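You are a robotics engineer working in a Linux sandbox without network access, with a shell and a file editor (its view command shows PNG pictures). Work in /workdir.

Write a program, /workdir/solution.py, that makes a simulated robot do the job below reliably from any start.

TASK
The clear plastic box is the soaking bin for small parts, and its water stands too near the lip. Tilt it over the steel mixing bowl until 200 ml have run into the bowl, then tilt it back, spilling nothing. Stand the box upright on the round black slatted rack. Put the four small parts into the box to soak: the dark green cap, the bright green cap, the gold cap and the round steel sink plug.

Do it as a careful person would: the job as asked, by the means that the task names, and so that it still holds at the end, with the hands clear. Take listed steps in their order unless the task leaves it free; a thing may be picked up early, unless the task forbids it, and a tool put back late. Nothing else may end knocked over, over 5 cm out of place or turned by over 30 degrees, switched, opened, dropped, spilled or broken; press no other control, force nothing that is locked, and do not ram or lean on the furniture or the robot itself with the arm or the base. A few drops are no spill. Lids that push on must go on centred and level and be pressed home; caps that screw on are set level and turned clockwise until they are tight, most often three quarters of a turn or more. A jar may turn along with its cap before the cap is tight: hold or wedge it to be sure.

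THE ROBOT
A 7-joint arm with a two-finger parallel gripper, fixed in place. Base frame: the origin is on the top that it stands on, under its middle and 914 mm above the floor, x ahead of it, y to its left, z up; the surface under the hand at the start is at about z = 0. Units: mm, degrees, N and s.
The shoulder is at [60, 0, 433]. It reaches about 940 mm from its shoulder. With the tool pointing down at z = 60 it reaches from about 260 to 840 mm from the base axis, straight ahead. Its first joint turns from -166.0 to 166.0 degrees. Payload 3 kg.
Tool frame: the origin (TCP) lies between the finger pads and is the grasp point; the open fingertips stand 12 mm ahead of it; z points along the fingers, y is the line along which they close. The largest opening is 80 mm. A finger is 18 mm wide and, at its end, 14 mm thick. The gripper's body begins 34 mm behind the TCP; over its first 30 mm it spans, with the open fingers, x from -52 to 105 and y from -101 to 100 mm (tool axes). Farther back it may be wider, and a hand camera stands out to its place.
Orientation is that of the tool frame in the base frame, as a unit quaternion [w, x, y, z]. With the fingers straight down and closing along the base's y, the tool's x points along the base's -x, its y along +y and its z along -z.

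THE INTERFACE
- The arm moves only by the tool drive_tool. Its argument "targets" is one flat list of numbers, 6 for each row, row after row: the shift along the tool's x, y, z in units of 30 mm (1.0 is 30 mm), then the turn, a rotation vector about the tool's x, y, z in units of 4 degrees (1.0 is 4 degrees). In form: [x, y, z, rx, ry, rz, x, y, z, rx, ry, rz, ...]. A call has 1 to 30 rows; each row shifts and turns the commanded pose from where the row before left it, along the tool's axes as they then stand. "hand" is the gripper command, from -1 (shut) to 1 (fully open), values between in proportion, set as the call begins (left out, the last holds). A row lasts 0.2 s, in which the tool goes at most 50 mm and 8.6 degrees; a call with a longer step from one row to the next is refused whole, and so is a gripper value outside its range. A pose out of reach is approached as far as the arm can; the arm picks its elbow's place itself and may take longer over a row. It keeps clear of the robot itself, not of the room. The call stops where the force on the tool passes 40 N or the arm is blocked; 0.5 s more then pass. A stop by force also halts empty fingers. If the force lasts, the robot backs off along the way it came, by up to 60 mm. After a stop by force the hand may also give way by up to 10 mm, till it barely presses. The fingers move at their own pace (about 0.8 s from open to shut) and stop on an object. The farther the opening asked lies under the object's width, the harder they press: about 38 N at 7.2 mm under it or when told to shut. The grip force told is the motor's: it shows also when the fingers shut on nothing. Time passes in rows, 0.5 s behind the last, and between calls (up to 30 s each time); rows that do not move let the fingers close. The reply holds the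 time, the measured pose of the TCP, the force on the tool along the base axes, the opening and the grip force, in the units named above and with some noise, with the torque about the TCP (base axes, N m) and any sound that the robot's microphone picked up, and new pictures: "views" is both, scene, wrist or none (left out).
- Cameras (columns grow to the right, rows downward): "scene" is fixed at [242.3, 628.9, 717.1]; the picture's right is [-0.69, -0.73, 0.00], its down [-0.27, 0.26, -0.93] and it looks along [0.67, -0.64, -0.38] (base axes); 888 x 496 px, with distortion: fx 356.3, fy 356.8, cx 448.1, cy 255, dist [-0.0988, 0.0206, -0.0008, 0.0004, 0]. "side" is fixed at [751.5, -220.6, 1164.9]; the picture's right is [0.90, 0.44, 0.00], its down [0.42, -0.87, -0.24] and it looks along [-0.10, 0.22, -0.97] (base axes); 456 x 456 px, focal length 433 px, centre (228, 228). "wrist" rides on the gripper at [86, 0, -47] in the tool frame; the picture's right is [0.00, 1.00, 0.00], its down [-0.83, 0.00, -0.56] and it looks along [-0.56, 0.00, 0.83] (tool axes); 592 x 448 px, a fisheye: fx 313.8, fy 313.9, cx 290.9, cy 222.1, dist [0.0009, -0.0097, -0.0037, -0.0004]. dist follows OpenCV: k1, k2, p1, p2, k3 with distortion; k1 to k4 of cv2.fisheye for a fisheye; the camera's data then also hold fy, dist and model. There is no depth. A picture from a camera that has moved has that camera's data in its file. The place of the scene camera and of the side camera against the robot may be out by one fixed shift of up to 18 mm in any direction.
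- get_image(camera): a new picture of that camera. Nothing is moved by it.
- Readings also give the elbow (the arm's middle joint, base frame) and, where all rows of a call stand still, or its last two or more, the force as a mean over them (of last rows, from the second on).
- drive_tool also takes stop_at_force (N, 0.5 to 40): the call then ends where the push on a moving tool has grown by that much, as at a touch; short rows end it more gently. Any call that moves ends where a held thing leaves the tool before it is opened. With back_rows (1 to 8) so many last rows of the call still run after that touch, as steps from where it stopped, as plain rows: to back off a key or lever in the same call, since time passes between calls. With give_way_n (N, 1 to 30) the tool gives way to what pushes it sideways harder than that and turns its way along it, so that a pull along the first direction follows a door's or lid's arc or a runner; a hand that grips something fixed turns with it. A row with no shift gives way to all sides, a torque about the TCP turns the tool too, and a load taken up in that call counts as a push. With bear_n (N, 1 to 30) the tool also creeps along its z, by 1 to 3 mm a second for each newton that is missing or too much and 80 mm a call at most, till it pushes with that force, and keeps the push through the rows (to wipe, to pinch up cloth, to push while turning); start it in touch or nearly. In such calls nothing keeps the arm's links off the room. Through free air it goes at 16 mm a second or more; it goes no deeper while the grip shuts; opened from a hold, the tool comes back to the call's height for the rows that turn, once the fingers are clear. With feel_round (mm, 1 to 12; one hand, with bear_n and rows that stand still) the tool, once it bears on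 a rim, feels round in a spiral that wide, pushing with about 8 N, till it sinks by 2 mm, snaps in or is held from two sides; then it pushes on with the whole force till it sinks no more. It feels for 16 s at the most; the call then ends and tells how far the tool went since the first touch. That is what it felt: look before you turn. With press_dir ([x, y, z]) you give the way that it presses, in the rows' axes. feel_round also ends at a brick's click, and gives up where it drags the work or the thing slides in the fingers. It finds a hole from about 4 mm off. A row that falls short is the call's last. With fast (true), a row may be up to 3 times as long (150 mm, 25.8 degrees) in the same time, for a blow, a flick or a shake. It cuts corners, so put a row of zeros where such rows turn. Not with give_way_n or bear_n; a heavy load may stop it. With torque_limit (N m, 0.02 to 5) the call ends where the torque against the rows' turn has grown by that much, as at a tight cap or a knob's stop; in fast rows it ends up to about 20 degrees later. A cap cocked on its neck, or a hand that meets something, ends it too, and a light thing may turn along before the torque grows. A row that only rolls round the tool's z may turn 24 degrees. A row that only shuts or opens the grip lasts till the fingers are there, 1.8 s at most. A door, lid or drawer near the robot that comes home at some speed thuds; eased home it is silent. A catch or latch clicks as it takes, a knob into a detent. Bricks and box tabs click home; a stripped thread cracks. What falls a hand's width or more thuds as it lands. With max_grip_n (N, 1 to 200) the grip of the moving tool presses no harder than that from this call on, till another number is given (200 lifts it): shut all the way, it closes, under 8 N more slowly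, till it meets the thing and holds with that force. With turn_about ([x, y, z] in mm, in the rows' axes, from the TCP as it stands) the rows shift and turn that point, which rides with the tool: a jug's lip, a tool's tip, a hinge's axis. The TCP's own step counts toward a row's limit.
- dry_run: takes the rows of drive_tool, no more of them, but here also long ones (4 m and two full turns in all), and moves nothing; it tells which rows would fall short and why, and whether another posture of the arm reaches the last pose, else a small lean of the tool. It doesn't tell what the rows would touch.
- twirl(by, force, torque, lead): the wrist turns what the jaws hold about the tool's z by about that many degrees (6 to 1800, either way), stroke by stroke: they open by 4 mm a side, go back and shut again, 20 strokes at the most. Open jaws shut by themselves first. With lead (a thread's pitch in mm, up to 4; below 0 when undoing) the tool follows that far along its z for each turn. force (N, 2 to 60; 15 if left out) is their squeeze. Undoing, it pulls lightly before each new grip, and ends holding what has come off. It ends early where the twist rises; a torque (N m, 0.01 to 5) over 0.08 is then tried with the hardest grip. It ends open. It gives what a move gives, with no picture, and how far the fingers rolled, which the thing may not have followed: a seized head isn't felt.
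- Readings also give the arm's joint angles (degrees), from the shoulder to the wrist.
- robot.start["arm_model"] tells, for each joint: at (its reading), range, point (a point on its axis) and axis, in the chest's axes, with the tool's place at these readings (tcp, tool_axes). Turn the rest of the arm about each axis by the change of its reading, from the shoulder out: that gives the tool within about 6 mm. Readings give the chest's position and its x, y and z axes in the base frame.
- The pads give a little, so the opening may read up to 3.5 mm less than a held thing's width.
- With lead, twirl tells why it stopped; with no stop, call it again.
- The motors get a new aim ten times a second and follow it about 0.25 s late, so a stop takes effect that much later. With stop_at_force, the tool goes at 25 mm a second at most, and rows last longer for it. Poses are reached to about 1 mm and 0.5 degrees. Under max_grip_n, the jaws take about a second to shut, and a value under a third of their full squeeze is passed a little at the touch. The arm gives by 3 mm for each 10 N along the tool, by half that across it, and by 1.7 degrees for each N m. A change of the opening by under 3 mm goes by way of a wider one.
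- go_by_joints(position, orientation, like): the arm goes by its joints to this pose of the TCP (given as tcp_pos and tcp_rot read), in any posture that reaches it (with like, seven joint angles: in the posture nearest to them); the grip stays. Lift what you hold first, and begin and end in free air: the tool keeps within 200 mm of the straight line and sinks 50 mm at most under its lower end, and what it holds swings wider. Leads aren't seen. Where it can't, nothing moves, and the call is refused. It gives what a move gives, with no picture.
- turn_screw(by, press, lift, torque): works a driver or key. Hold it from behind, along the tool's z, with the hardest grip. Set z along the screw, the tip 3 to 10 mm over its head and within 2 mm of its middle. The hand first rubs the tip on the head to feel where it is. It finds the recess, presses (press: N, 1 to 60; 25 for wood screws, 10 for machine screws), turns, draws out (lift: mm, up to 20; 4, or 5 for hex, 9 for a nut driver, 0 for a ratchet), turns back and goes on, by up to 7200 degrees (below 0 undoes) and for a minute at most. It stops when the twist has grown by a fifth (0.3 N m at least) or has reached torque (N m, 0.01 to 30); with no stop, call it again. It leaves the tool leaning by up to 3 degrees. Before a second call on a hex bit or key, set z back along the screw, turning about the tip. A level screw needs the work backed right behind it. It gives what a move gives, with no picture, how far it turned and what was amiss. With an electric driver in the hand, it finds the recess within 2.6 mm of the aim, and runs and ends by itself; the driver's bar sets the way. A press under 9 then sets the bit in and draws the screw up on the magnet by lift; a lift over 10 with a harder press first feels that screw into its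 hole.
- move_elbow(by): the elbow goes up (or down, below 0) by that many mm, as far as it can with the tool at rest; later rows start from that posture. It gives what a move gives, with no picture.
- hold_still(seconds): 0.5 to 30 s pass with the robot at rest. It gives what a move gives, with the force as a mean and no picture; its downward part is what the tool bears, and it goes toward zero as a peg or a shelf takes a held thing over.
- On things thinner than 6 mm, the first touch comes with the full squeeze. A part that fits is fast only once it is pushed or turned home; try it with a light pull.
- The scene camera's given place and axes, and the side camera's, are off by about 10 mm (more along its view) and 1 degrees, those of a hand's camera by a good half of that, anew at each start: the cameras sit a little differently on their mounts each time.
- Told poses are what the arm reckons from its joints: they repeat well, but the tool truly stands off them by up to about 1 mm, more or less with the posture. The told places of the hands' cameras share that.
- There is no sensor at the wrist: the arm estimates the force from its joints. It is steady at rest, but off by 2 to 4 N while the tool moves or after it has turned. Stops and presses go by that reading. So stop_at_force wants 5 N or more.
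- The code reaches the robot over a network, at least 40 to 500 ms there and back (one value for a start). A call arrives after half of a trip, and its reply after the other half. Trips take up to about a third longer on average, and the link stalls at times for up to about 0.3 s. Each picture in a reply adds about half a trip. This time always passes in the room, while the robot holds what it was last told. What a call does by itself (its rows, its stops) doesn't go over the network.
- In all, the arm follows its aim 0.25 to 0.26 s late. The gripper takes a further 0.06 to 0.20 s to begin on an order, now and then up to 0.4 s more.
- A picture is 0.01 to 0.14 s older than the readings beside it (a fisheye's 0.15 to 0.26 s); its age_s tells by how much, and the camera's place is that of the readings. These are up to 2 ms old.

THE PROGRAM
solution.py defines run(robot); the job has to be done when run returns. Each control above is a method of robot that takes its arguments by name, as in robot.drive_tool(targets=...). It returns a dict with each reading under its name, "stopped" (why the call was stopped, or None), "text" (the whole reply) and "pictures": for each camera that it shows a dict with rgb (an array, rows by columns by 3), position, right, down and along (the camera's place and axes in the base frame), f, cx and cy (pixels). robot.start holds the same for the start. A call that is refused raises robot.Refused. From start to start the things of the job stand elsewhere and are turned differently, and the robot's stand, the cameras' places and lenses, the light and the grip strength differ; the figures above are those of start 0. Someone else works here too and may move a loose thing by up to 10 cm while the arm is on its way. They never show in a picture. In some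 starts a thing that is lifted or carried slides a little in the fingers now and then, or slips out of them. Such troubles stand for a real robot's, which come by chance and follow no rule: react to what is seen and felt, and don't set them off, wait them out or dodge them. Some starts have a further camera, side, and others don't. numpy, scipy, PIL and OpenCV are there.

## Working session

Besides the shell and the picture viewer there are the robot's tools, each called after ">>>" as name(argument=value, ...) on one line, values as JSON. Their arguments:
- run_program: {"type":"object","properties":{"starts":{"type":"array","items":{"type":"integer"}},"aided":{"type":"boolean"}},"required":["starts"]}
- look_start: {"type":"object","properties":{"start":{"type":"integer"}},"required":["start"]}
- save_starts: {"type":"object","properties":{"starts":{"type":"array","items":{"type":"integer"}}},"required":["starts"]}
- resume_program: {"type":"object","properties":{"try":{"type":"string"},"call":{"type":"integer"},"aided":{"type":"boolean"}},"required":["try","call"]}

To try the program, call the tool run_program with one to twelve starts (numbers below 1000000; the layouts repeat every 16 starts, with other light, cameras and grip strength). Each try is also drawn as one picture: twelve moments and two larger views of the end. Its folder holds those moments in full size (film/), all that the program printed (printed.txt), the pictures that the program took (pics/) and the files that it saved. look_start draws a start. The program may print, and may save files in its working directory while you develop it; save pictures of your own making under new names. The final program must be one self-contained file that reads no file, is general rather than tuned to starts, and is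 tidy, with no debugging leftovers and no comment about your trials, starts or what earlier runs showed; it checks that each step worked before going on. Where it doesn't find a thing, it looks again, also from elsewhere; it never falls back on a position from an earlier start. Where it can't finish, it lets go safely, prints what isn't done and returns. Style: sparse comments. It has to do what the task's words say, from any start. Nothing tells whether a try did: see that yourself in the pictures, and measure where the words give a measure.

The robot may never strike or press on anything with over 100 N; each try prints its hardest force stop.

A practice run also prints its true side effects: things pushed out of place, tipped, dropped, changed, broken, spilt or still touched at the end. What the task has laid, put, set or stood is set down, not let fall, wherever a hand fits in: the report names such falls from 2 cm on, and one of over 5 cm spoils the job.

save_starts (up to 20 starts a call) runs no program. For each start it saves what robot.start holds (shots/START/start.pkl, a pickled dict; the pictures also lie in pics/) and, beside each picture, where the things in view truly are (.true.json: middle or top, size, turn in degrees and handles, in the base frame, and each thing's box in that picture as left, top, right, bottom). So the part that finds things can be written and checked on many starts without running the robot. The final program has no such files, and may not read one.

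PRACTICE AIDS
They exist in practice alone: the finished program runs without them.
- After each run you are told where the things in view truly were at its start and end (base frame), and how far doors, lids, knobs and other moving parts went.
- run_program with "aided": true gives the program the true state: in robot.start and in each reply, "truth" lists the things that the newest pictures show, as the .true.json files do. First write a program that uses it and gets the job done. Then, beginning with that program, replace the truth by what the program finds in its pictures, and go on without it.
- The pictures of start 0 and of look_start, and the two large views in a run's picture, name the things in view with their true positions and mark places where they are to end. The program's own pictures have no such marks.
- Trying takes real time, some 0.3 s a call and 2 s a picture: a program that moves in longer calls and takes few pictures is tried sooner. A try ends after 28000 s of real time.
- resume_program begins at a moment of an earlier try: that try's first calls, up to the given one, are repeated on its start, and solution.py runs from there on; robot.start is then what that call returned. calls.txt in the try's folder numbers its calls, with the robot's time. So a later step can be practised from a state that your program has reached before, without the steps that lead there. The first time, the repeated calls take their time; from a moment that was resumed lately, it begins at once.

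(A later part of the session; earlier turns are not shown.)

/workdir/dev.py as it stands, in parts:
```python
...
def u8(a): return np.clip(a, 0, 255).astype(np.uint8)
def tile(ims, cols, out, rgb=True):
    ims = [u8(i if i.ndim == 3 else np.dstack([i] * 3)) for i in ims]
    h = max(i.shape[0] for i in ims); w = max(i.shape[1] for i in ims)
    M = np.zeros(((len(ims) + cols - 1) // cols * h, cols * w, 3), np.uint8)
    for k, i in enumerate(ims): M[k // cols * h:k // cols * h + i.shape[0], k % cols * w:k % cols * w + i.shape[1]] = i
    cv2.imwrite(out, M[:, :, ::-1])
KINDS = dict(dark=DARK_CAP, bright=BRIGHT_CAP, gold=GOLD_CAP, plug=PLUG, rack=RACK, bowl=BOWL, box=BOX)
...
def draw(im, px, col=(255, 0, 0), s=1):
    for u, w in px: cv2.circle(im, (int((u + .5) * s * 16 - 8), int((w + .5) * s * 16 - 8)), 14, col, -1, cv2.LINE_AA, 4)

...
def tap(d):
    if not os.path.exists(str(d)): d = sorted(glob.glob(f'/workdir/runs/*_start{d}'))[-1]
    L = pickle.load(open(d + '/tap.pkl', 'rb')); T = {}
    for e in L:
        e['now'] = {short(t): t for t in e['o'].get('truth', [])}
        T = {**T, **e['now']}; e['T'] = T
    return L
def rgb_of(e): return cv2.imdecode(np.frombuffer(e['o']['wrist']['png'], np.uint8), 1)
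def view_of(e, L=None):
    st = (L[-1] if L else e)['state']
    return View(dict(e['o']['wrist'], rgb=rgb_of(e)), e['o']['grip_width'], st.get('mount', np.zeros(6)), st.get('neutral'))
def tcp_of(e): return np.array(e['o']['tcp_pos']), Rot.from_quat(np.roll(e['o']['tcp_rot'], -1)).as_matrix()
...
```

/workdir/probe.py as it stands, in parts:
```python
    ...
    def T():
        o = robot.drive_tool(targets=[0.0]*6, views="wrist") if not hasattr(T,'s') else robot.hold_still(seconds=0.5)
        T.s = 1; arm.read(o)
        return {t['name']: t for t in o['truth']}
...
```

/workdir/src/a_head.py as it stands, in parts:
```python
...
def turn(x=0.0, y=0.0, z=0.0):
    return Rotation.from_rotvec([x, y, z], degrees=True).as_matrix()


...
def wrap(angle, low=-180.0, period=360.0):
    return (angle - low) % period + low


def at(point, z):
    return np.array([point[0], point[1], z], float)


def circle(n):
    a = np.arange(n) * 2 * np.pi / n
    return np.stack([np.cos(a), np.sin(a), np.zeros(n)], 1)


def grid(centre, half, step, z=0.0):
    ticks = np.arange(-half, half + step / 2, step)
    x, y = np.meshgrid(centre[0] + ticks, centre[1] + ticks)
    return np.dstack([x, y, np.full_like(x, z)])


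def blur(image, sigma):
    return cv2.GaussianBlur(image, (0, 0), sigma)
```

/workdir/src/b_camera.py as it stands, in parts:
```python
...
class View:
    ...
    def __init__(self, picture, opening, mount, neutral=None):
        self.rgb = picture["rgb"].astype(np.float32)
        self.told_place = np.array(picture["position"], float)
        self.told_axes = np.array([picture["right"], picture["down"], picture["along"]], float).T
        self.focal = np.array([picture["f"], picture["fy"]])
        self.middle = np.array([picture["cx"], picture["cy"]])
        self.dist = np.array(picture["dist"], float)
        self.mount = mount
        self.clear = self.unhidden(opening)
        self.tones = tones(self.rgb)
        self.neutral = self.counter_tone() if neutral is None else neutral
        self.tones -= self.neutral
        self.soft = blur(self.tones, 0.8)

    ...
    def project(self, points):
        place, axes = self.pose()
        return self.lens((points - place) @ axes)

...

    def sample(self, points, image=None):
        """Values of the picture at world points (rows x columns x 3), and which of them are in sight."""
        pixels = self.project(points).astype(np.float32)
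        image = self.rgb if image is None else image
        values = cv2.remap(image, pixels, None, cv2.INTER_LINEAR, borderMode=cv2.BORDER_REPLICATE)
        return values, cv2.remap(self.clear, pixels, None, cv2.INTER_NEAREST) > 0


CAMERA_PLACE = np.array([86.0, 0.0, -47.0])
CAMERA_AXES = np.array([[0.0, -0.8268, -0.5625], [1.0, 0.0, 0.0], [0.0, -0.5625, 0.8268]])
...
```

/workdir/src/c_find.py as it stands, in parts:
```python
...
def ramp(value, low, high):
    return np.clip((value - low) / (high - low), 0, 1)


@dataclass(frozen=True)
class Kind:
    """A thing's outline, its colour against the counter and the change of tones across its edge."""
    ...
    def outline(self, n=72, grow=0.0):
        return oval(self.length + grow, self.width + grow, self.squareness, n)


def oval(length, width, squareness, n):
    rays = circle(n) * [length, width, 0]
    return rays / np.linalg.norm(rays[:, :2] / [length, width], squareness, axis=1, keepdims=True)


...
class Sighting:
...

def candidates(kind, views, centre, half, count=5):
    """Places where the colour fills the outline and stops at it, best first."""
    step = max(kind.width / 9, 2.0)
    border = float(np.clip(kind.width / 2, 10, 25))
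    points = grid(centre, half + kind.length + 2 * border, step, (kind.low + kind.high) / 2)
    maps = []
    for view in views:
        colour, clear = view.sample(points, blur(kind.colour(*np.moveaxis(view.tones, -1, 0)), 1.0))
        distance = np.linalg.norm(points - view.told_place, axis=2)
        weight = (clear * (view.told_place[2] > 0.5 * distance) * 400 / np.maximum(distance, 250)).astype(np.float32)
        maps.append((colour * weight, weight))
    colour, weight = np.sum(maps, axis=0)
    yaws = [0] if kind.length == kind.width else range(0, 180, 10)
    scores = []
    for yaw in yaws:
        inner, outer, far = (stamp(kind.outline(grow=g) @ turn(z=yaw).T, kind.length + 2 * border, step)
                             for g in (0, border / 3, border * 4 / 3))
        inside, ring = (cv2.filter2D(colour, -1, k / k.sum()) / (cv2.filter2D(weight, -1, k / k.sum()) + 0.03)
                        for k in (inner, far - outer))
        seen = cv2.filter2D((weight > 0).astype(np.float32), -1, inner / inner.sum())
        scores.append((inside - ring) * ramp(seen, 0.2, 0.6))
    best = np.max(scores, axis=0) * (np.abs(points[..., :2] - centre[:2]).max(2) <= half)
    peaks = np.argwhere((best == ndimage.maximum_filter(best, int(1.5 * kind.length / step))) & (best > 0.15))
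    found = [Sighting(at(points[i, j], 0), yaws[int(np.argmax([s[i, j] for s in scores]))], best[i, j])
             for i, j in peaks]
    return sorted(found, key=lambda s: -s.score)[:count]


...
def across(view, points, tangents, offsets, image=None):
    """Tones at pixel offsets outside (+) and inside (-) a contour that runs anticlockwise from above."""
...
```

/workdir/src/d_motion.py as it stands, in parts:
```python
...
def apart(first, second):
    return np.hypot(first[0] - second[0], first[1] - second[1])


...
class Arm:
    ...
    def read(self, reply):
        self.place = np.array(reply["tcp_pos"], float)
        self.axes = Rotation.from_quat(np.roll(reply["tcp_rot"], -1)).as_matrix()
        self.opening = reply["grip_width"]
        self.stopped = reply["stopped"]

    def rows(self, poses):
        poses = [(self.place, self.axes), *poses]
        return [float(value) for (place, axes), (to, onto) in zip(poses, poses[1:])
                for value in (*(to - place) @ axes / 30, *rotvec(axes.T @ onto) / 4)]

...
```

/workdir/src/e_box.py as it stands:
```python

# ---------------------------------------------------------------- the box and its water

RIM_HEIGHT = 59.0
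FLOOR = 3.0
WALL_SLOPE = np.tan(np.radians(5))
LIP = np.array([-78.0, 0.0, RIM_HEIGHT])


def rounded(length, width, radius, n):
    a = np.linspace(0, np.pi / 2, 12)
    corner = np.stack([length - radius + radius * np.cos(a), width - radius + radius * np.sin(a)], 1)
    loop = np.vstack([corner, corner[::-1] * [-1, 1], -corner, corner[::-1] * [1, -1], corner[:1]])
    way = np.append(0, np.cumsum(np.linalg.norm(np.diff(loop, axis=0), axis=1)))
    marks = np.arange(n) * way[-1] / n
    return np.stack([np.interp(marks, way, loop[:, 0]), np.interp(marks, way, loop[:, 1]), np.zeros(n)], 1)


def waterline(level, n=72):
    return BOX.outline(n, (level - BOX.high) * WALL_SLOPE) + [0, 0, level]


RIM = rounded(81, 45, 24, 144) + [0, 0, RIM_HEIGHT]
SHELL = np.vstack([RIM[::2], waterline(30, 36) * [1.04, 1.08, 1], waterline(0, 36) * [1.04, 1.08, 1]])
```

View /workdir/v/m.png

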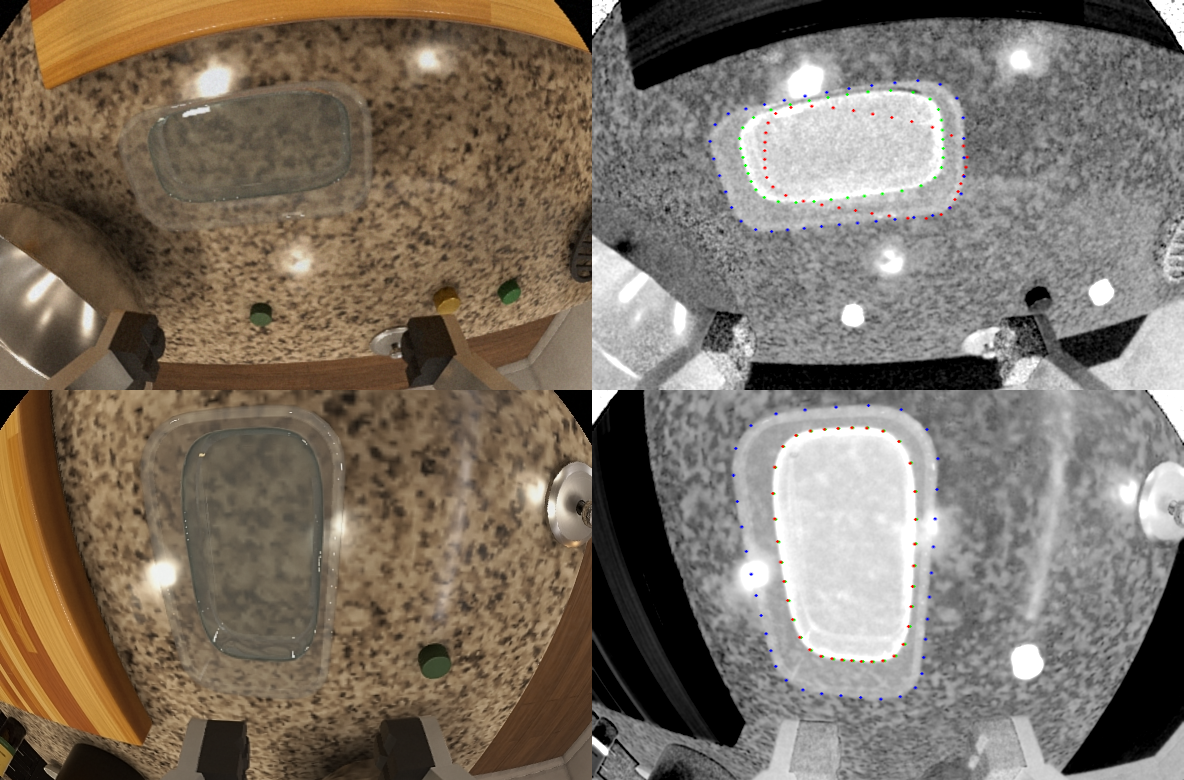

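```bash
cd /workdir && cat >> dev.py <<'E'
def plug_set(key='plug', zmax=300):
    out = []
    for d in sorted(glob.glob('/workdir/runs/0*/tap.pkl')):
        L = tap(d[:-8])
        if L[-1]['state'].get('neutral') is None: continue
        for e in L:
            t = e['now'].get(key)
            if 'wrist' in e['o'] and t and t['foot_top_z'][0] == 0 and t['tilt'] == 0 and e['o']['tcp_pos'][2] < zmax and e['o']['gripper_force'] < 10:
                out.append((d[-11:-8], e, L, t))
    return out
E
python3 - <<'E' | cut -c1-190
from dev import *
S=[s for s in plug_set() if s[1]['tag']=='soak/pick' and apart(s[3]['centre'],s[1]['o']['tcp_pos'])<30]
print(len(S)); ims=[]
for s,e,L,t in S[:48:3]+S[1:12:3]:
    v=view_of(e,L); c=at(t['centre'],0); px=v.project(c+circle(24)*42); lo=px.min(0).astype(int); n=int((px.max(0)-lo).max())
    im=cv2.resize(rgb_of(e)[lo[1]:lo[1]+n,lo[0]:lo[0]+n],(230,230),interpolation=cv2.INTER_CUBIC)
    draw(im,v.project(c+circle(16)*33.1+[0,0,2.5])-lo,s=230/n); draw(im,v.project(c+circle(8)*10+[0,0,22])-lo,(0,0,255),s=230/n); cv2.putText(im,'%s z%d'%(s,e['o']['tcp_pos'][2]),(2,14),0,.5,(255,255,0)); ims.append(im)
tile(ims[:15],5,'v/m.png')
E
```

```text
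45
```

View /workdir/v/m.png

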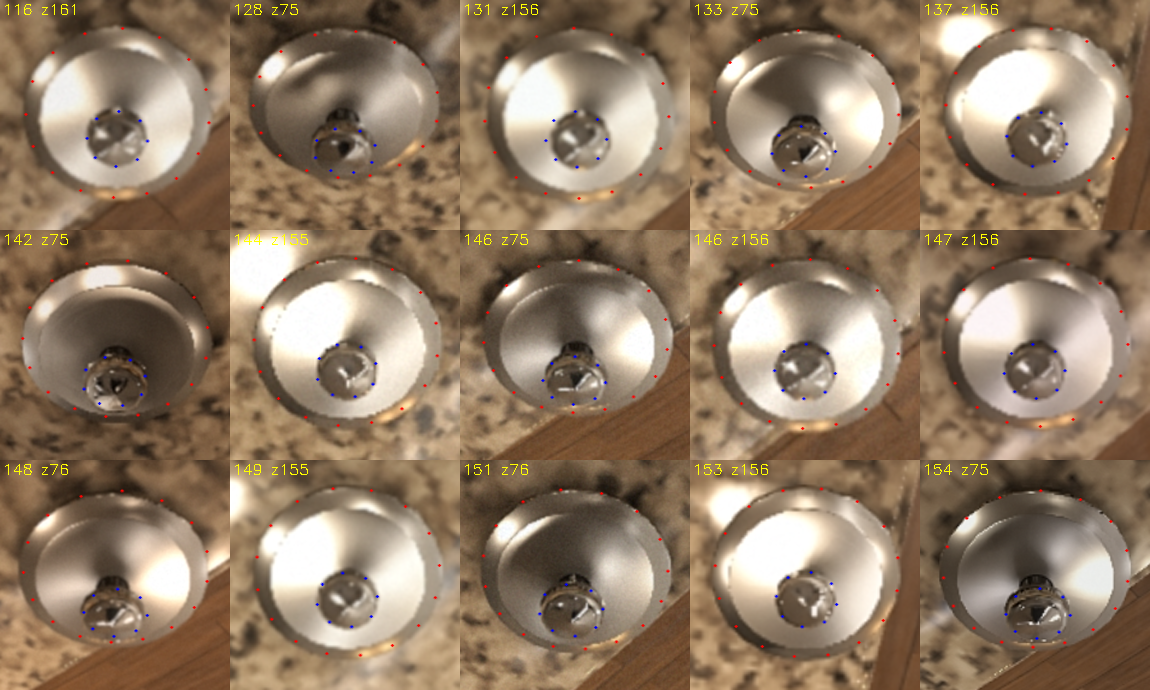

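```bash
cd /workdir && python3 - <<'E' | cut -c1-190
from dev import *
S=plug_set(); rows=[]
for s,e,L,t in S:
    v=view_of(e,L); px=v.project(np.array(t['centre']))
    if 60<px[0]<530 and 40<px[1]<300 and np.linalg.norm(v.told_place-t['centre'])<340: rows.append((s,v,at(t['centre'],0),e['o']['tcp_pos'][2]))
print(len(rows))
ring=circle(72); tan=np.roll(ring,-1,0)-np.roll(ring,1,0)
def steps(r,z,gap=1.5):
    D=[]
    for s,v,c,h in rows:
        val,cl=across(v,c+ring*r+[0,0,z],tan*r,[-gap,gap]); D.append((val[0]-val[1])[cl])
    return np.vstack(D)
for z in (5,6,7,8,9,10): print(z,[round(np.tanh(steps(r,z)[:,0]*5).mean(),2) for r in (25.5,26,26.5,27,27.5,28)])
for r,z in ((26.5,8),(27,7),(33.1,2.5),(33.1,1),(32.5,3)):
    D=steps(r,z); print(r,z,np.median(D,0),D.std(0),(D>0).mean(0))
E
```

```text
146
5 [np.float32(0.22), np.float32(0.3), np.float32(0.36), np.float32(0.41), np.float32(0.43), np.float32(0.44)]
6 [np.float32(0.25), np.float32(0.32), np.float32(0.38), np.float32(0.42), np.float32(0.44), np.float32(0.44)]
7 [np.float32(0.27), np.float32(0.33), np.float32(0.38), np.float32(0.42), np.float32(0.43), np.float32(0.42)]
8 [np.float32(0.3), np.float32(0.35), np.float32(0.38), np.float32(0.4), np.float32(0.4), np.float32(0.38)]
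9 [np.float32(0.32), np.float32(0.36), np.float32(0.37), np.float32(0.37), np.float32(0.36), np.float32(0.32)]
10 [np.float32(0.33), np.float32(0.34), np.float32(0.35), np.float32(0.33), np.float32(0.3), np.float32(0.26)]
26.5 8 [ 0.15  0.02 -0.04] [0.29 0.04 0.07] [0.73 0.77 0.22]
27 7 [ 0.18  0.03 -0.05] [0.31 0.04 0.07] [0.75 0.79 0.19]
33.1 2.5 [ 0.08  0.04 -0.07] [0.33 0.05 0.08] [0.62 0.87 0.12]
33.1 1 [ 0.05  0.03 -0.06] [0.29 0.04 0.07] [0.61 0.86 0.13]
32.5 3 [ 0.08  0.03 -0.06] [0.29 0.04 0.07] [0.66 0.88 0.1 ]
```

```bash
cd /workdir && cp src/c_find.py /tmp/c_find_old.py && python3 - <<'E'
p='src/c_find.py'; s=open(p).read()
a=s.index('@dataclass(frozen=True)\nclass Kind'); b=s.index('@dataclass\nclass Sighting')
s=s[:a]+'''def oval(length, width, squareness=2.0, n=72):
    rays = circle(n) * [length, width, 0]
    return rays / np.linalg.norm(rays[:, :2] / [length, width], squareness, axis=1, keepdims=True)


@dataclass(frozen=True, eq=False)
class Edge:
    """A level contour, its heights on the near and the far side, and the change of tones going in across it."""
    ring: np.ndarray
    near: float
    far: float
    step: tuple


@dataclass(frozen=True, eq=False)
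class Kind:
    """A thing's radius, height, colour against the counter and edges, of which the first bounds the colour."""
    name: str
    radius: float
    height: float
    colour: callable
    edges: tuple
    round: bool = True


def round_kind(name, radius, height, colour, near, far, step, *more):
    return Kind(name, radius, height, colour, (Edge(oval(radius, radius), near, far, step), *more))


def greyish(light, green, yellow):
    return ramp(green, 0.025, 0.06) * ramp(yellow, -0.06, -0.11) * ramp(green, 0.26, 0.2)


def pale(light, green, yellow):
    return greyish(light, green, yellow) * ramp(light, -0.55, -0.3)


DARK_CAP = round_kind("dark green cap", 11.8, 15.5,
                      lambda l, g, y: ramp(g, 0.1, 0.2) * ramp(g, 0.55, 0.42) * ramp(y, -0.28, -0.18),
                      2, 15.5, (0, 5, 0))
BRIGHT_CAP = round_kind("bright green cap", 15.2, 18, lambda l, g, y: ramp(g, 0.25, 0.4), 3, 16, (0, 3, 0))
GOLD_CAP = round_kind("gold cap", 15.4, 19.4, lambda l, g, y: ramp(y, 0.12, 0.3) * ramp(g, -0.3, -0.2),
                      2, 19.4, (0, 0, 3))
PLUG = round_kind("sink plug", 33.1, 27, pale, 3, 2.5, (0.5, 10, -6), Edge(oval(27.7, 27.7), 6, 6, (4, 6, -5)))
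RACK = round_kind("rack", 89.7, 18, lambda l, g, y: ramp(l, -0.25, -0.55) * ramp(y, 0.1, 0.02),
                  11.5, 16, (-1.5, 3, -3))
BOWL = round_kind("mixing bowl", 129.8, 124, greyish, 124, 123, (0, 7, -7))
BOX = Kind("box", 81, 61, pale, (Edge(oval(71.8, 37.7, 4), 35.1, 35.1, (-1.5, 12, -6)),), False)
PARTS = (DARK_CAP, BRIGHT_CAP, GOLD_CAP, PLUG)


'''+s[b:s.index('def candidates')]+'''def candidates(kind, views, centre, half, count=4):
    """Places where the colour fills the outline and stops at it, best first."""
    edge = kind.edges[0]
    length, width = edge.ring[:, :2].max(0)
    step = max(width / 9, 2.0)
    border = float(np.clip(width / 2, 10, 25))
    points = grid(centre, half + length + 2 * border, step, centre[2] + (edge.near + edge.far) / 2)
    maps = []
    for view in views:
        colour, clear = view.sample(points, blur(kind.colour(*np.moveaxis(view.tones, -1, 0)), 1.0))
        distance = np.linalg.norm(points - view.told_place, axis=2)
        weight = (clear * (view.told_place[2] > 0.5 * distance) * 400 / np.maximum(distance, 250)).astype(np.float32)
        maps.append((colour * weight, weight))
    colour, weight = np.sum(maps, axis=0)
    yaws = [0] if kind.round else range(0, 180, 10)
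    scores = []
    for yaw in yaws:
        inner, outer, far = (stamp(edge.ring * [1 + g / length, 1 + g / width, 1] @ turn(z=yaw).T,
                                   length + 2 * border, step) for g in (0, border / 3, border * 4 / 3))
        inside, ring = (cv2.filter2D(colour, -1, k / k.sum()) / (cv2.filter2D(weight, -1, k / k.sum()) + 0.03)
                        for k in (inner, far - outer))
        seen = cv2.filter2D((weight > 0).astype(np.float32), -1, inner / inner.sum())
        scores.append((inside - ring) * ramp(seen, 0.2, 0.6))
    best = np.max(scores, axis=0) * (np.abs(points[..., :2] - centre[:2]).max(2) <= half)
    peaks = np.argwhere((best == ndimage.maximum_filter(best, int(1.5 * length / step))) & (best > 0.15))
    found = [Sighting(at(points[i, j], centre[2]), yaws[int(np.argmax([s[i, j] for s in scores]))], best[i, j])
             for i, j in peaks]
    return sorted(found, key=lambda s: -s.score)[:count]


def stamp(outline, half, step):
    n = int(half / step) + 1
    image = np.zeros((2 * n + 1,) * 2, np.float32)
    return cv2.fillConvexPoly(image, np.round(16 * (outline[:, :2] / step + n)).astype(np.int32), 1, shift=4)


def tangents(loops):
    return np.roll(loops, -1, -2) - np.roll(loops, 1, -2)


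def edge_strength(view, loops, step, gap):
    """For loops that run anticlockwise from above: the edge's strength summed where in sight, and that share."""
    pixels = view.project(loops)
    along = tangents(pixels)
    outward = along[..., ::-1] * [-1, 1] / (np.linalg.norm(along, axis=-1, keepdims=True) + 1e-9)
    image = view.soft @ np.float32(step)
    (inside, clear), (outside, also_clear) = (view.read(pixels + g * outward, image) for g in (-gap, gap))
    clear &= also_clear
    return (np.tanh(inside - outside) * clear).mean(-1), clear.mean(-1)


def edge_score(kind, views, poses, gap):
    """How well the kind's edges show at poses given as rows of x, y, z and yaw."""
    total = np.zeros((2, len(poses)))
    spin = Rotation.from_euler("z", poses[:, 3:], degrees=True).as_matrix().transpose(0, 2, 1)
    for edge, view in itertools.product(kind.edges, views):
        loops = edge.ring @ spin + poses[:, None, :3]
        along, sight = tangents(loops), view.told_place - loops
        loops[..., 2] += np.where(along[..., 0] * sight[..., 1] < along[..., 1] * sight[..., 0], edge.near, edge.far)
        total += edge_strength(view, loops, edge.step, gap)
    return total[0] / np.maximum(total[1], 0.35 * len(kind.edges))


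def search(score, start, spans):
    """The best of ever finer grids round the start, and its score."""
    for ticks, shrink, gap in (11, 1, 3.0), (7, 0.3, 2.0), (5, 0.08, 1.5), (5, 0.025, 1.5):
        steps = [np.linspace(-span, span, ticks) * shrink if span else [0] for span in spans]
        trials = start + np.array(list(itertools.product(*steps)))
        scores = score(trials, gap)
        start = trials[np.argmax(scores)]
    return start, scores.max()


def refine(kind, views, guess):
    views = [view for view in views if view.sample(guess.place + kind.edges[0].ring[None])[1].mean() > 0.15]
    span = min(0.5 * kind.radius, 18)
    pose, score = search(lambda poses, gap: edge_score(kind, views, poses, gap),
                         np.append(guess.place, guess.yaw), (span, span, 0, 0 if kind.round else 18))
    return Sighting(pose[:3], pose[3], score)


def sightings(kind, views, centre, half):
    """Refined candidates, best first."""
    found = []
    for guess in candidates(kind, views, centre, half):
        found.append(refine(kind, views, guess))
        found[-1].score *= guess.score
    return sorted(found, key=lambda s: -s.score)

'''
open(p,'w').write(s)
p='src/b_camera.py'; s=open(p).read()
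a=s.index('    def sample('); b=s.index('CAMERA_PLACE = ')
s=s[:a]+'''    def read(self, pixels, image):
        """Values of an image at pixels (rows x columns x 2), and which of these are in sight."""
        pixels = pixels.astype(np.float32)
        values = cv2.remap(image, pixels, None, cv2.INTER_LINEAR, borderMode=cv2.BORDER_REPLICATE)
        return values, cv2.remap(self.clear, pixels, None, cv2.INTER_NEAREST) > 0

    def sample(self, points, image=None):
        return self.read(self.project(points), self.rgb if image is None else image)


'''+s[b:]
open(p,'w').write(s)
p='src/e_box.py'; s=open(p).read()
s=s.replace("return BOX.outline(n, (level - BOX.high) * WALL_SLOPE) + [0, 0, level]","grow = (level - 35.1) * WALL_SLOPE\n    return oval(71.8 + grow, 37.7 + grow, 4, n) + [0, 0, level]")
open(p,'w').write(s)
E
cat > ev.py <<'E'
from dev import *
for key in sys.argv[1:]:
    kind=KINDS[key]; R=[]; t0=time.time()
    for s,e,L,t in plug_set(key,360):
        c=at(t['centre'],0); p=tcp_of(e)[0]
        if key=='box' and e['n']>40: continue
        v=view_of(e,L); px=v.project(np.array(t['centre']))
        if not(100<px[0]<490 and 40<px[1]<300 and np.linalg.norm(v.told_place-c)<(480 if key=='bowl' else 400)): continue
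        cs=candidates(kind,[v],c,170); fs=[(g.score,refine(kind,[v],g)) for g in cs]
        tr=[(a,f) for a,f in fs if apart(f.place,c)<25]; fa=[(a*f.score,a,f.score) for a,f in fs if apart(f.place,c)>=25]
        a,f=max(tr,key=lambda x:x[0]*x[1].score) if tr else (0,Sighting(c+99))
        R.append((int(s),e['n'],p[2],apart(f.place,c),0 if kind.round else abs(wrap(f.yaw-t['yaw'],-90,180)),a,f.score,a*f.score,*max(fa,default=(0,0,0))))
    R=np.array(R); print(key,len(R),'%.2fs each'%((time.time()-t0)/len(R)))
    for lo,hi in ((0,60),(60,100),(100,200),(200,400)):
        Q=R[(R[:,2]>lo)&(R[:,2]<=hi)]
        if len(Q): print('  z<%d n%d err'%(hi,len(Q)),np.percentile(Q[:,3],[50,90,100]).round(1),'yaw',Q[:,4].max().round(1),'fill',np.percentile(Q[:,5],[0,10]),'edge',np.percentile(Q[:,6],[0,10]),'prod',np.percentile(Q[:,7],[0,10]),'false',np.percentile(Q[:,8],[90,100]),'fedge',Q[:,10].max().round(2))
    Q=R[R[:,2]>60]; print('  worst',[(int(r[0]),int(r[1]),round(r[3],1),round(r[7],2)) for r in Q[np.argsort(-Q[:,3])[:4]].tolist()],'low',[(int(r[0]),int(r[1]),round(r[7],2)) for r in Q[np.argsort(Q[:,7])[:3]].tolist()],'false',[(int(r[0]),int(r[1]),round(r[8],2)) for r in Q[np.argsort(-Q[:,8])[:3]].tolist()])
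E
(python3 ev.py plug box rack > /tmp/a.txt 2>&1 &  python3 ev.py dark bright gold bowl > /tmp/b.txt 2>&1; wait); cat /tmp/a.txt /tmp/b.txt
```

```text
plug 156 0.16s each
  z<100 n29 err [0.8 1.7 2.3] yaw 0.0 fill [0.45 0.58] edge [0.39 0.45] prod [0.21 0.27] false [0.1  0.12] fedge 0.42
  z<200 n55 err [1.3 2.6 7.3] yaw 0.0 fill [0.52 0.6 ] edge [0.43 0.5 ] prod [0.25 0.31] false [0.21 0.28] fedge 0.5
  z<400 n72 err [  2.3   3.7 140. ] yaw 0.0 fill [0.   0.55] edge [0.   0.57] prod [0.   0.34] false [0.35 0.4 ] fedge 0.64
  worst [(129, 119, 140.0, 0.0), (145, 142, 140.0, 0.0), (145, 118, 140.0, 0.0), (145, 126, 140.0, 0.0)] low [(129, 119, 0.0), (145, 142, 0.0), (145, 118, 0.0)] false [(144, 12, 0.4), (116, 80, 0.39), (129, 119, 0.38)]
box 119 0.76s each
  z<60 n1 err [0.5 0.5 0.5] yaw 0.6 fill [0.75 0.75] edge [0.79 0.79] prod [0.6 0.6] false [0. 0.] fedge 0.0
  z<100 n21 err [0.5 1.5 2.1] yaw 0.9 fill [0.75 0.77] edge [0.77 0.86] prod [0.66 0.69] false [0.07 0.09] fedge 0.45
  z<200 n70 err [  0.6   1.6 140. ] yaw 10.0 fill [0.   0.62] edge [0.   0.76] prod [0.   0.49] false [0.13 0.19] fedge 0.64
  z<400 n27 err [0.7 1.2 1.8] yaw 0.8 fill [0.62 0.73] edge [0.73 0.78] prod [0.49 0.57] false [0.13 0.15] fedge 0.39
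  worst [(137, 16, 140.0, 0.0), (153, 16, 140.0, 0.0), (148, 21, 2.1, 0.76), (131, 16, 1.9, 0.48)] low [(137, 16, 0.0), (153, 16, 0.0), (128, 16, 0.44)] false [(144, 14, 0.19), (128, 19, 0.17), (155, 19, 0.16)]
rack 180 0.09s each
  z<60 n2 err [1.1 1.1 1.1] yaw 0.0 fill [0.28 0.29] edge [0.45 0.46] prod [0.12 0.14] false [0. 0.] fedge 0.0
  z<200 n117 err [  1.1 140.  140. ] yaw 0.0 fill [0. 0.] edge [0. 0.] prod [0. 0.] false [0.04 0.06] fedge 0.19
  z<400 n61 err [  0.7   1.9 140. ] yaw 0.0 fill [0.   0.25] edge [0.   0.51] prod [0.   0.14] false [0.   0.06] fedge 0.17
  worst [(128, 117, 140.0, 0.0), (131, 156, 140.0, 0.0), (131, 135, 140.0, 0.0), (131, 113, 140.0, 0.0)] low [(128, 117, 0.0), (131, 156, 0.0), (131, 135, 0.0)] false [(151, 137, 0.06), (135, 75, 0.06), (150, 116, 0.06)]
dark 132 0.12s each
  z<100 n23 err [1.  2.  2.1] yaw 0.0 fill [0.78 0.79] edge [0.51 0.56] prod [0.46 0.52] false [0. 0.] fedge 0.0
  z<200 n54 err [ 0.8  1.9 15.4] yaw 0.0 fill [0.51 0.81] edge [0.25 0.49] prod [0.14 0.43] false [0. 0.] fedge 0.0
  z<400 n55 err [1.3 2.7 4.2] yaw 0.0 fill [0.77 0.79] edge [0.36 0.44] prod [0.28 0.35] false [0.01 0.02] fedge 0.1
  worst [(143, 19, 15.4, 0.14), (142, 19, 13.9, 0.16), (148, 55, 4.2, 0.33), (131, 73, 3.1, 0.46)] low [(143, 19, 0.14), (142, 19, 0.16), (133, 10, 0.28)] false [(133, 12, 0.02), (143, 12, 0.02), (152, 12, 0.02)]
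bright 114 0.13s each
  z<100 n21 err [1.2 1.7 2.3] yaw 0.0 fill [0.83 0.87] edge [0.54 0.55] prod [0.45 0.49] false [0. 0.] fedge 0.0
  z<200 n54 err [1.  2.  3.3] yaw 0.0 fill [0.71 0.75] edge [0.57 0.64] prod [0.4  0.54] false [0.   0.05] fedge 0.16
  z<400 n39 err [0.8 1.6 2. ] yaw 0.0 fill [0.49 0.57] edge [0.53 0.56] prod [0.26 0.33] false [0.08 0.1 ] fedge 0.35
  worst [(153, 16, 3.3, 0.63), (147, 74, 2.3, 0.56), (131, 99, 2.3, 0.65), (131, 97, 2.2, 0.7)] low [(128, 76, 0.26), (149, 76, 0.28), (155, 76, 0.29)] false [(149, 76, 0.1), (135, 77, 0.1), (153, 77, 0.09)]
gold 157 0.14s each
  z<100 n26 err [0.7 1.1 1.8] yaw 0.0 fill [0.59 0.73] edge [0.76 0.82] prod [0.53 0.62] false [0.03 0.04] fedge 0.15
  z<200 n69 err [ 0.8  1.8 12.3] yaw 0.0 fill [0.57 0.71] edge [0.7  0.77] prod [0.45 0.58] false [0.09 0.15] fedge 0.49
  z<400 n62 err [0.9 1.7 3.2] yaw 0.0 fill [0.34 0.4 ] edge [0.57 0.75] prod [0.28 0.33] false [0.05 0.09] fedge 0.37
  worst [(143, 96, 12.3, 0.73), (148, 16, 3.2, 0.56), (148, 76, 3.2, 0.33), (148, 97, 2.6, 0.32)] low [(128, 97, 0.28), (153, 98, 0.29), (137, 98, 0.29)] false [(145, 16, 0.15), (146, 16, 0.12), (143, 74, 0.11)]
bowl 21 0.60s each
  z<400 n21 err [1.9 3.6 5.2] yaw 0.0 fill [0.54 0.62] edge [0.51 0.54] prod [0.3  0.34] false [0.   0.01] fedge 0.08
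  worst [(145, 130, 5.2, 0.37), (145, 10, 4.5, 0.34), (129, 10, 3.6, 0.36), (145, 128, 3.4, 0.45)] low [(143, 10, 0.3), (116, 10, 0.33), (116, 10, 0.34)] false [(145, 128, 0.01), (116, 10, 0.0), (129, 10, 0.0)]
```

```bash
cd /workdir && python3 - <<'E' | cut -c1-190
from dev import *
ims=[]
for s,n,key in ((137,16,'box'),(153,16,'box'),(129,119,'plug'),(144,12,'plug')):
    L=tap(s); e=L[n]; v=view_of(e,L); T=e['T'][key]; im=rgb_of(e); kind=KINDS[key]
    f=candidates(kind,[v],at(T['centre'],0),170); print([((x.place-T['centre'])[:2].round(),round(x.yaw),round(float(x.score),2)) for x in f],T['yaw'])
    g=u8(255*blur(kind.colour(*np.moveaxis(v.tones,-1,0)),1.0)); g=np.dstack([g]*3).copy()
    ims+=[cv2.resize(x[:390],None,fx=.6,fy=.6,interpolation=cv2.INTER_AREA) for x in (im,g)]
tile(ims,4,'v/m.png')
E
```

```text
[(array([ 43., -11.]), 70, 0.56), (array([110., 169.]), 160, 0.19)] -10.0
[(array([43., -7.]), 60, 0.58), (array([118., 169.]), 140, 0.17)] -9.0
[(array([-12.,  -4.]), 0, 0.7), (array([124., -93.]), 0, 0.47), (array([-170.,   21.]), 0, 0.3), (array([-56., 143.]), 0, 0.28)] -153.0
[(array([-4., -1.]), 0, 0.69), (array([-34.,  91.]), 0, 0.66), (array([  25., -137.]), 0, 0.53), (array([ 113., -170.]), 0, 0.32)] 32.0
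```

View /workdir/v/m.png

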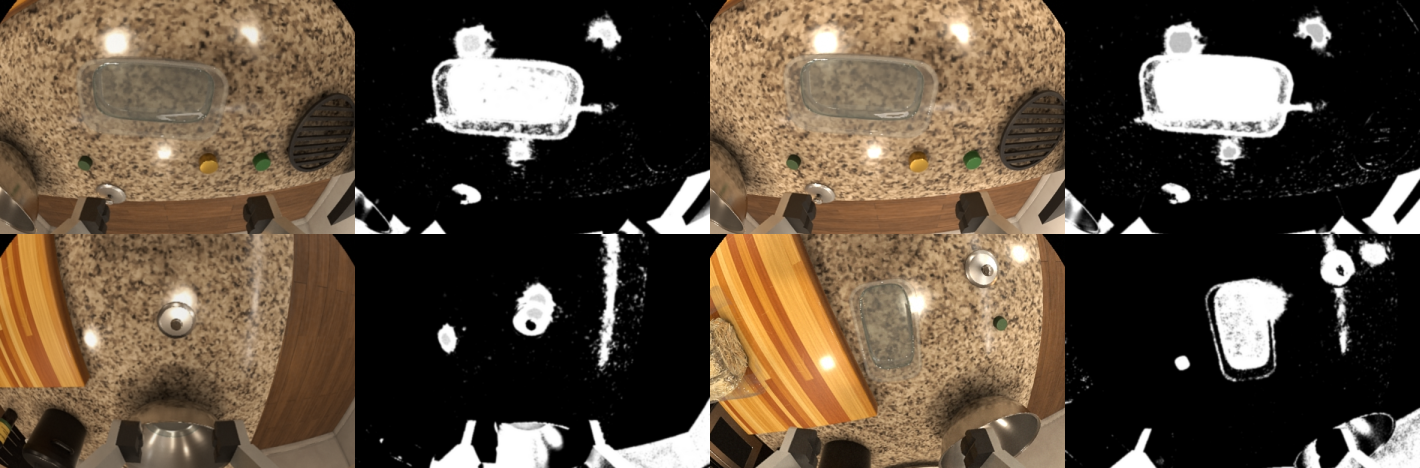

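```bash
cd /workdir && python3 - <<'E'
p='src/c_find.py'; s=open(p).read()
s=s.replace('''BOX = Kind("box", 81, 61, pale, (Edge(''','''BOX = Kind("box", 81, 61, lambda l, g, y: pale(l, g, y) * ramp(g, 0.02, 0.11) * ramp(l, 0.5, 0.25),
           (Edge(''')
s=s.replace('''(0.5, 10, -6), Edge(oval(27.7, 27.7), 6, 6, (4, 6, -5)))''','''(0.5, 12, -7),
                  Edge(oval(27.7, 27.7), 6, 6, (5, 6, -5)), Edge(oval(10, 10), 21, 23, (-3, 0, 0)))''')
s=s.replace('image = view.soft @ np.float32(step)','image = view.crisp @ np.float32(step)')
s=s.replace('span = min(0.5 * kind.radius, 18)','span = min(0.7 * kind.radius, 20)')
open(p,'w').write(s)
p='src/b_camera.py'; s=open(p).read()
s=s.replace('self.soft = blur(self.tones, 0.8)','self.crisp = blur(self.tones, 0.8) - blur(self.tones, 6.0)')
open(p,'w').write(s)
E
(python3 ev.py plug box > /tmp/a.txt 2>&1 &  python3 ev.py dark bright gold bowl > /tmp/b.txt 2>&1; wait); cat /tmp/a.txt; grep -v worst /tmp/b.txt
```

```text
plug 156 0.21s each
  z<100 n29 err [ 0.7  1.8 22.6] yaw 0.0 fill [0.45 0.58] edge [0.08 0.18] prod [0.06 0.13] false [0.04 0.05] fedge 0.21
  z<200 n55 err [1.2 2.5 9. ] yaw 0.0 fill [0.52 0.6 ] edge [0.16 0.24] prod [0.1  0.17] false [0.08 0.09] fedge 0.21
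  z<400 n72 err [1.6 2.5 3.6] yaw 0.0 fill [0.54 0.59] edge [0.3  0.46] prod [0.17 0.27] false [0.11 0.15] fedge 0.26
  worst [(149, 102, 22.6, 0.06), (145, 14, 9.0, 0.1), (129, 14, 8.9, 0.11), (129, 16, 8.3, 0.16)] low [(149, 102, 0.06), (142, 125, 0.07), (145, 14, 0.1)] false [(145, 128, 0.15), (144, 12, 0.14), (150, 76, 0.12)]
box 119 0.74s each
  z<60 n1 err [0.4 0.4 0.4] yaw 0.9 fill [0.8 0.8] edge [0.61 0.61] prod [0.49 0.49] false [0. 0.] fedge 0.0
  z<100 n21 err [ 0.6 10.6 14.6] yaw 2.4 fill [0.72 0.75] edge [0.34 0.4 ] prod [0.27 0.31] false [0.   0.02] fedge 0.11
  z<200 n70 err [0.6 1.2 1.9] yaw 1.1 fill [0.63 0.68] edge [0.58 0.65] prod [0.4  0.46] false [0.02 0.09] fedge 0.54
  z<400 n27 err [0.6 1.2 1.8] yaw 0.7 fill [0.61 0.63] edge [0.61 0.65] prod [0.38 0.43] false [0.   0.03] fedge 0.18
  worst [(154, 21, 14.6, 0.27), (143, 21, 11.1, 0.3), (133, 21, 10.6, 0.31), (148, 21, 2.1, 0.64)] low [(154, 21, 0.27), (143, 21, 0.3), (133, 21, 0.31)] false [(155, 19, 0.09), (150, 16, 0.09), (142, 19, 0.05)]
dark 132 0.14s each
  z<100 n23 err [1.  1.9 2.1] yaw 0.0 fill [0.78 0.79] edge [0.33 0.39] prod [0.3  0.36] false [0. 0.] fedge 0.0
  z<200 n54 err [ 0.8  1.7 15.5] yaw 0.0 fill [0.51 0.81] edge [0.18 0.36] prod [0.11 0.32] false [0. 0.] fedge 0.0
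  z<400 n55 err [1.2 2.6 4. ] yaw 0.0 fill [0.77 0.79] edge [0.27 0.34] prod [0.21 0.28] false [0.01 0.01] fedge 0.08
bright 114 0.16s each
  z<100 n21 err [1.3 1.8 2.3] yaw 0.0 fill [0.83 0.87] edge [0.32 0.35] prod [0.28 0.3 ] false [0. 0.] fedge 0.0
  z<200 n54 err [1.  2.1 3.3] yaw 0.0 fill [0.71 0.75] edge [0.43 0.47] prod [0.3 0.4] false [0.   0.03] fedge 0.09
  z<400 n39 err [0.9 1.7 2.1] yaw 0.0 fill [0.49 0.57] edge [0.4  0.44] prod [0.2  0.26] false [0.05 0.07] fedge 0.26
gold 157 0.15s each
  z<100 n26 err [0.7 1.2 1.8] yaw 0.0 fill [0.59 0.73] edge [0.62 0.67] prod [0.46 0.54] false [0.03 0.04] fedge 0.17
  z<200 n69 err [ 0.8  1.7 13.1] yaw 0.0 fill [0.57 0.71] edge [0.56 0.63] prod [0.38 0.49] false [0.08 0.14] fedge 0.44
  z<400 n62 err [0.8 1.7 3.2] yaw 0.0 fill [0.34 0.4 ] edge [0.47 0.69] prod [0.27 0.3 ] false [0.03 0.06] fedge 0.28
bowl 21 0.80s each
  z<400 n21 err [1.8 3.4 4.9] yaw 0.0 fill [0.54 0.62] edge [0.37 0.39] prod [0.24 0.25] false [0.   0.01] fedge 0.04
```

```bash
cd /workdir && sed -i 's/view.crisp @/view.soft @/' src/c_find.py && sed -i 's/self.crisp = blur(self.tones, 0.8) - blur(self.tones, 6.0)/self.soft = blur(self.tones, 0.8)/' src/b_camera.py && cat > t.py <<'E'
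from dev import *
import dataclasses
D=[]
for s,e,L,t in plug_set('plug',360):
    c=at(t['centre'],0); v=view_of(e,L); px=v.project(np.array(t['centre']))
    if not(100<px[0]<490 and 40<px[1]<300 and np.linalg.norm(v.told_place-c)<400): continue
    D.append((s,e['n'],e['o']['tcp_pos'][2],v,c,candidates(PLUG,[v],c,170),v.soft.copy(),blur(v.tones,8.0))); v.rgb=v.tones=None
def test(name,k,edges):
    kind=dataclasses.replace(PLUG,edges=edges); R=[]
    for s,n,z,v,c,cs,soft,low in D:
        v.soft=soft-k*low; v.rgb=soft
        fs=[(g.score,refine(kind,[v],g)) for g in cs]
        tr=[(a*f.score,f) for a,f in fs if apart(f.place,c)<25]; fa=[a*f.score for a,f in fs if apart(f.place,c)>=25]
        p,f=max(tr,key=lambda x:x[0]) if tr else (0,Sighting(c+50))
        R.append((z,apart(f.place,c),p,max(fa,default=0)))
    R=np.array(R); print(name,k,end=': ')
    for lo,hi in ((0,100),(100,200),(200,400)):
        Q=R[(R[:,0]>lo)&(R[:,0]<=hi)]; print('e',np.percentile(Q[:,1],[50,90,100]).round(1),'p',np.percentile(Q[:,2],[0,10]),'f',np.percentile(Q[:,3],[90,100]),end=' | ')
    print(flush=True)
O=lambda w:Edge(oval(33.1,33.1),3,2.5,w); I=lambda w:Edge(oval(27.7,27.7),6,6,w); K=lambda w,r=10:Edge(oval(r,r),21,23,w)
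V=[('OIK',0,(O((.5,12,-7)),I((5,6,-5)),K((-3,0,0)))),('OIK',.5,(O((.5,12,-7)),I((5,6,-5)),K((-3,0,0)))),('OIK2',0,(O((0,12,-7)),I((3,6,-5)),K((-3,-4,4)))),('OI',.6,(O((0,12,-7)),I((4,6,-5)))),
('OIK3',0,(O((-1,14,-8)),I((4,6,-5)),K((-5,0,0),9))),('OI',1,(O((-1,14,-8)),I((5,6,-5))))]
for v in V[int(sys.argv[1])::2]: test(*v)
E
(python3 t.py 0 > /tmp/a.txt 2>&1 &  python3 t.py 1 > /tmp/b.txt 2>&1; wait); cat /tmp/a.txt /tmp/b.txt
```

```text
OIK 0.5: e [ 0.7  1.9 20.5] p [0.07 0.17] f [0.07 0.1 ] | e [ 1.2  8.2 10.6] p [0.14 0.2 ] f [0.14 0.2 ] | e [1.7 2.7 3.7] p [0.21 0.34] f [0.18 0.23] | 
OI 0.6: e [0.9 1.9 2.4] p [0.17 0.22] f [0.07 0.08] | e [1.2 2.6 7.2] p [0.23 0.3 ] f [0.16 0.2 ] | e [2.  3.  3.9] p [0.25 0.31] f [0.24 0.31] | 
OI 1: e [0.9 1.9 3.1] p [0.16 0.17] f [0.05 0.07] | e [1.2 2.5 7.2] p [0.23 0.29] f [0.14 0.16] | e [1.9 2.7 3.9] p [0.24 0.32] f [0.18 0.23] | 
```

```bash
cd /workdir && python3 - <<'E'
p='src/c_find.py'; s=open(p).read()
s=s.replace('''(0.5, 12, -7),
                  Edge(oval(27.7, 27.7), 6, 6, (5, 6, -5)), Edge(oval(10, 10), 21, 23, (-3, 0, 0)))''','''(-1, 14, -8),
                  Edge(oval(27.7, 27.7), 6, 6, (5, 6, -5)))''')
open(p,'w').write(s)
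E
cat > t.py <<'E'
from dev import *
def steps(v,loop,gap):
    px=v.project(loop[None]); al=tangents(px); out=al[...,::-1]*[-1,1]/np.linalg.norm(al,axis=-1,keepdims=True)
    (a,c),(b,d)=(v.read(px+g*out,v.soft) for g in (-gap,gap)); return (a-b)[0],(c&d)[0]
rows=[]
for d in sorted(glob.glob('runs/012*')):
    L=tap(d)
    for e in L[50:]:
        if 'wrist' in e['o'] and 'box' in e['now'] and e['tag'] in('stand_box','soak','look_at') and e['o']['tcp_pos'][2]>150:
            v=view_of(e,L); v.rgb=v.tones=None; t=e['now']['box']; rows.append((v,at(t['centre'],18),turn(z=t['yaw']),e))
print(len(rows))
def stat(loop,gap=1.5):
    D=[]
    for v,c,M,e in rows:
        d,cl=steps(v,c+loop@M.T,gap); D.append(d[cl])
    D=np.vstack(D); return np.median(D,0),D.std(0),(D>0).mean(0)
for lv in (12,13,14,15,16,17,18): print('level',lv,*stat(waterline(lv)))
for g,z in ((0,59),(0,57),(0,55),(-1,59),(1,59),(-2,59),(-4,59),(-6,59),(-7,59)): print('rim',g,z,*stat(rounded(81+g,45+g,24+g,72)+[0,0,z]))
ims=[]
for v,c,M,e in rows[3::19][:6]:
    g=u8(128+v.soft[...,1]*700); g=np.dstack([g]*3).copy(); draw(g,v.project(c+waterline(15,24)@M.T),(0,255,0)); draw(g,v.project(c+RIM[::6]@M.T)); ims.append(g[:390,60:530])
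tile(ims,3,'v/m.png')
E
python3 t.py
```

```text
114
level 12 [ 0.02  0.02 -0.01] [0.12 0.04 0.05] [0.59 0.7  0.35]
level 13 [ 0.02  0.03 -0.02] [0.12 0.04 0.05] [0.6  0.78 0.27]
level 14 [ 0.02  0.03 -0.03] [0.12 0.04 0.05] [0.6  0.85 0.19]
level 15 [ 0.01  0.04 -0.03] [0.12 0.03 0.05] [0.57 0.91 0.13]
level 16 [ 0.01  0.05 -0.04] [0.12 0.03 0.05] [0.53 0.94 0.1 ]
level 17 [ 0.    0.05 -0.04] [0.12 0.03 0.04] [0.52 0.95 0.09]
level 18 [ 0.    0.04 -0.03] [0.11 0.03 0.04] [0.51 0.95 0.09]
rim 0 59 [ 0.13  0.03 -0.06] [0.24 0.03 0.06] [0.78 0.95 0.06]
rim 0 57 [ 0.12  0.03 -0.04] [0.23 0.03 0.05] [0.81 0.92 0.1 ]
rim 0 55 [ 0.08  0.02 -0.02] [0.23 0.03 0.05] [0.78 0.83 0.2 ]
rim -1 59 [ 0.1   0.02 -0.04] [0.16 0.02 0.04] [0.82 0.92 0.11]
rim 1 59 [ 0.08  0.03 -0.05] [0.26 0.04 0.07] [0.68 0.88 0.13]
rim -2 59 [ 0.05  0.01 -0.01] [0.11 0.02 0.03] [0.73 0.82 0.24]
rim -4 59 [-0.04 -0.    0.  ] [0.1  0.02 0.02] [0.3  0.5  0.54]
rim -6 59 [-0.07 -0.    0.01] [0.12 0.03 0.04] [0.21 0.41 0.62]
rim -7 59 [-0.04 -0.    0.  ] [0.11 0.03 0.04] [0.29 0.43 0.58]
```

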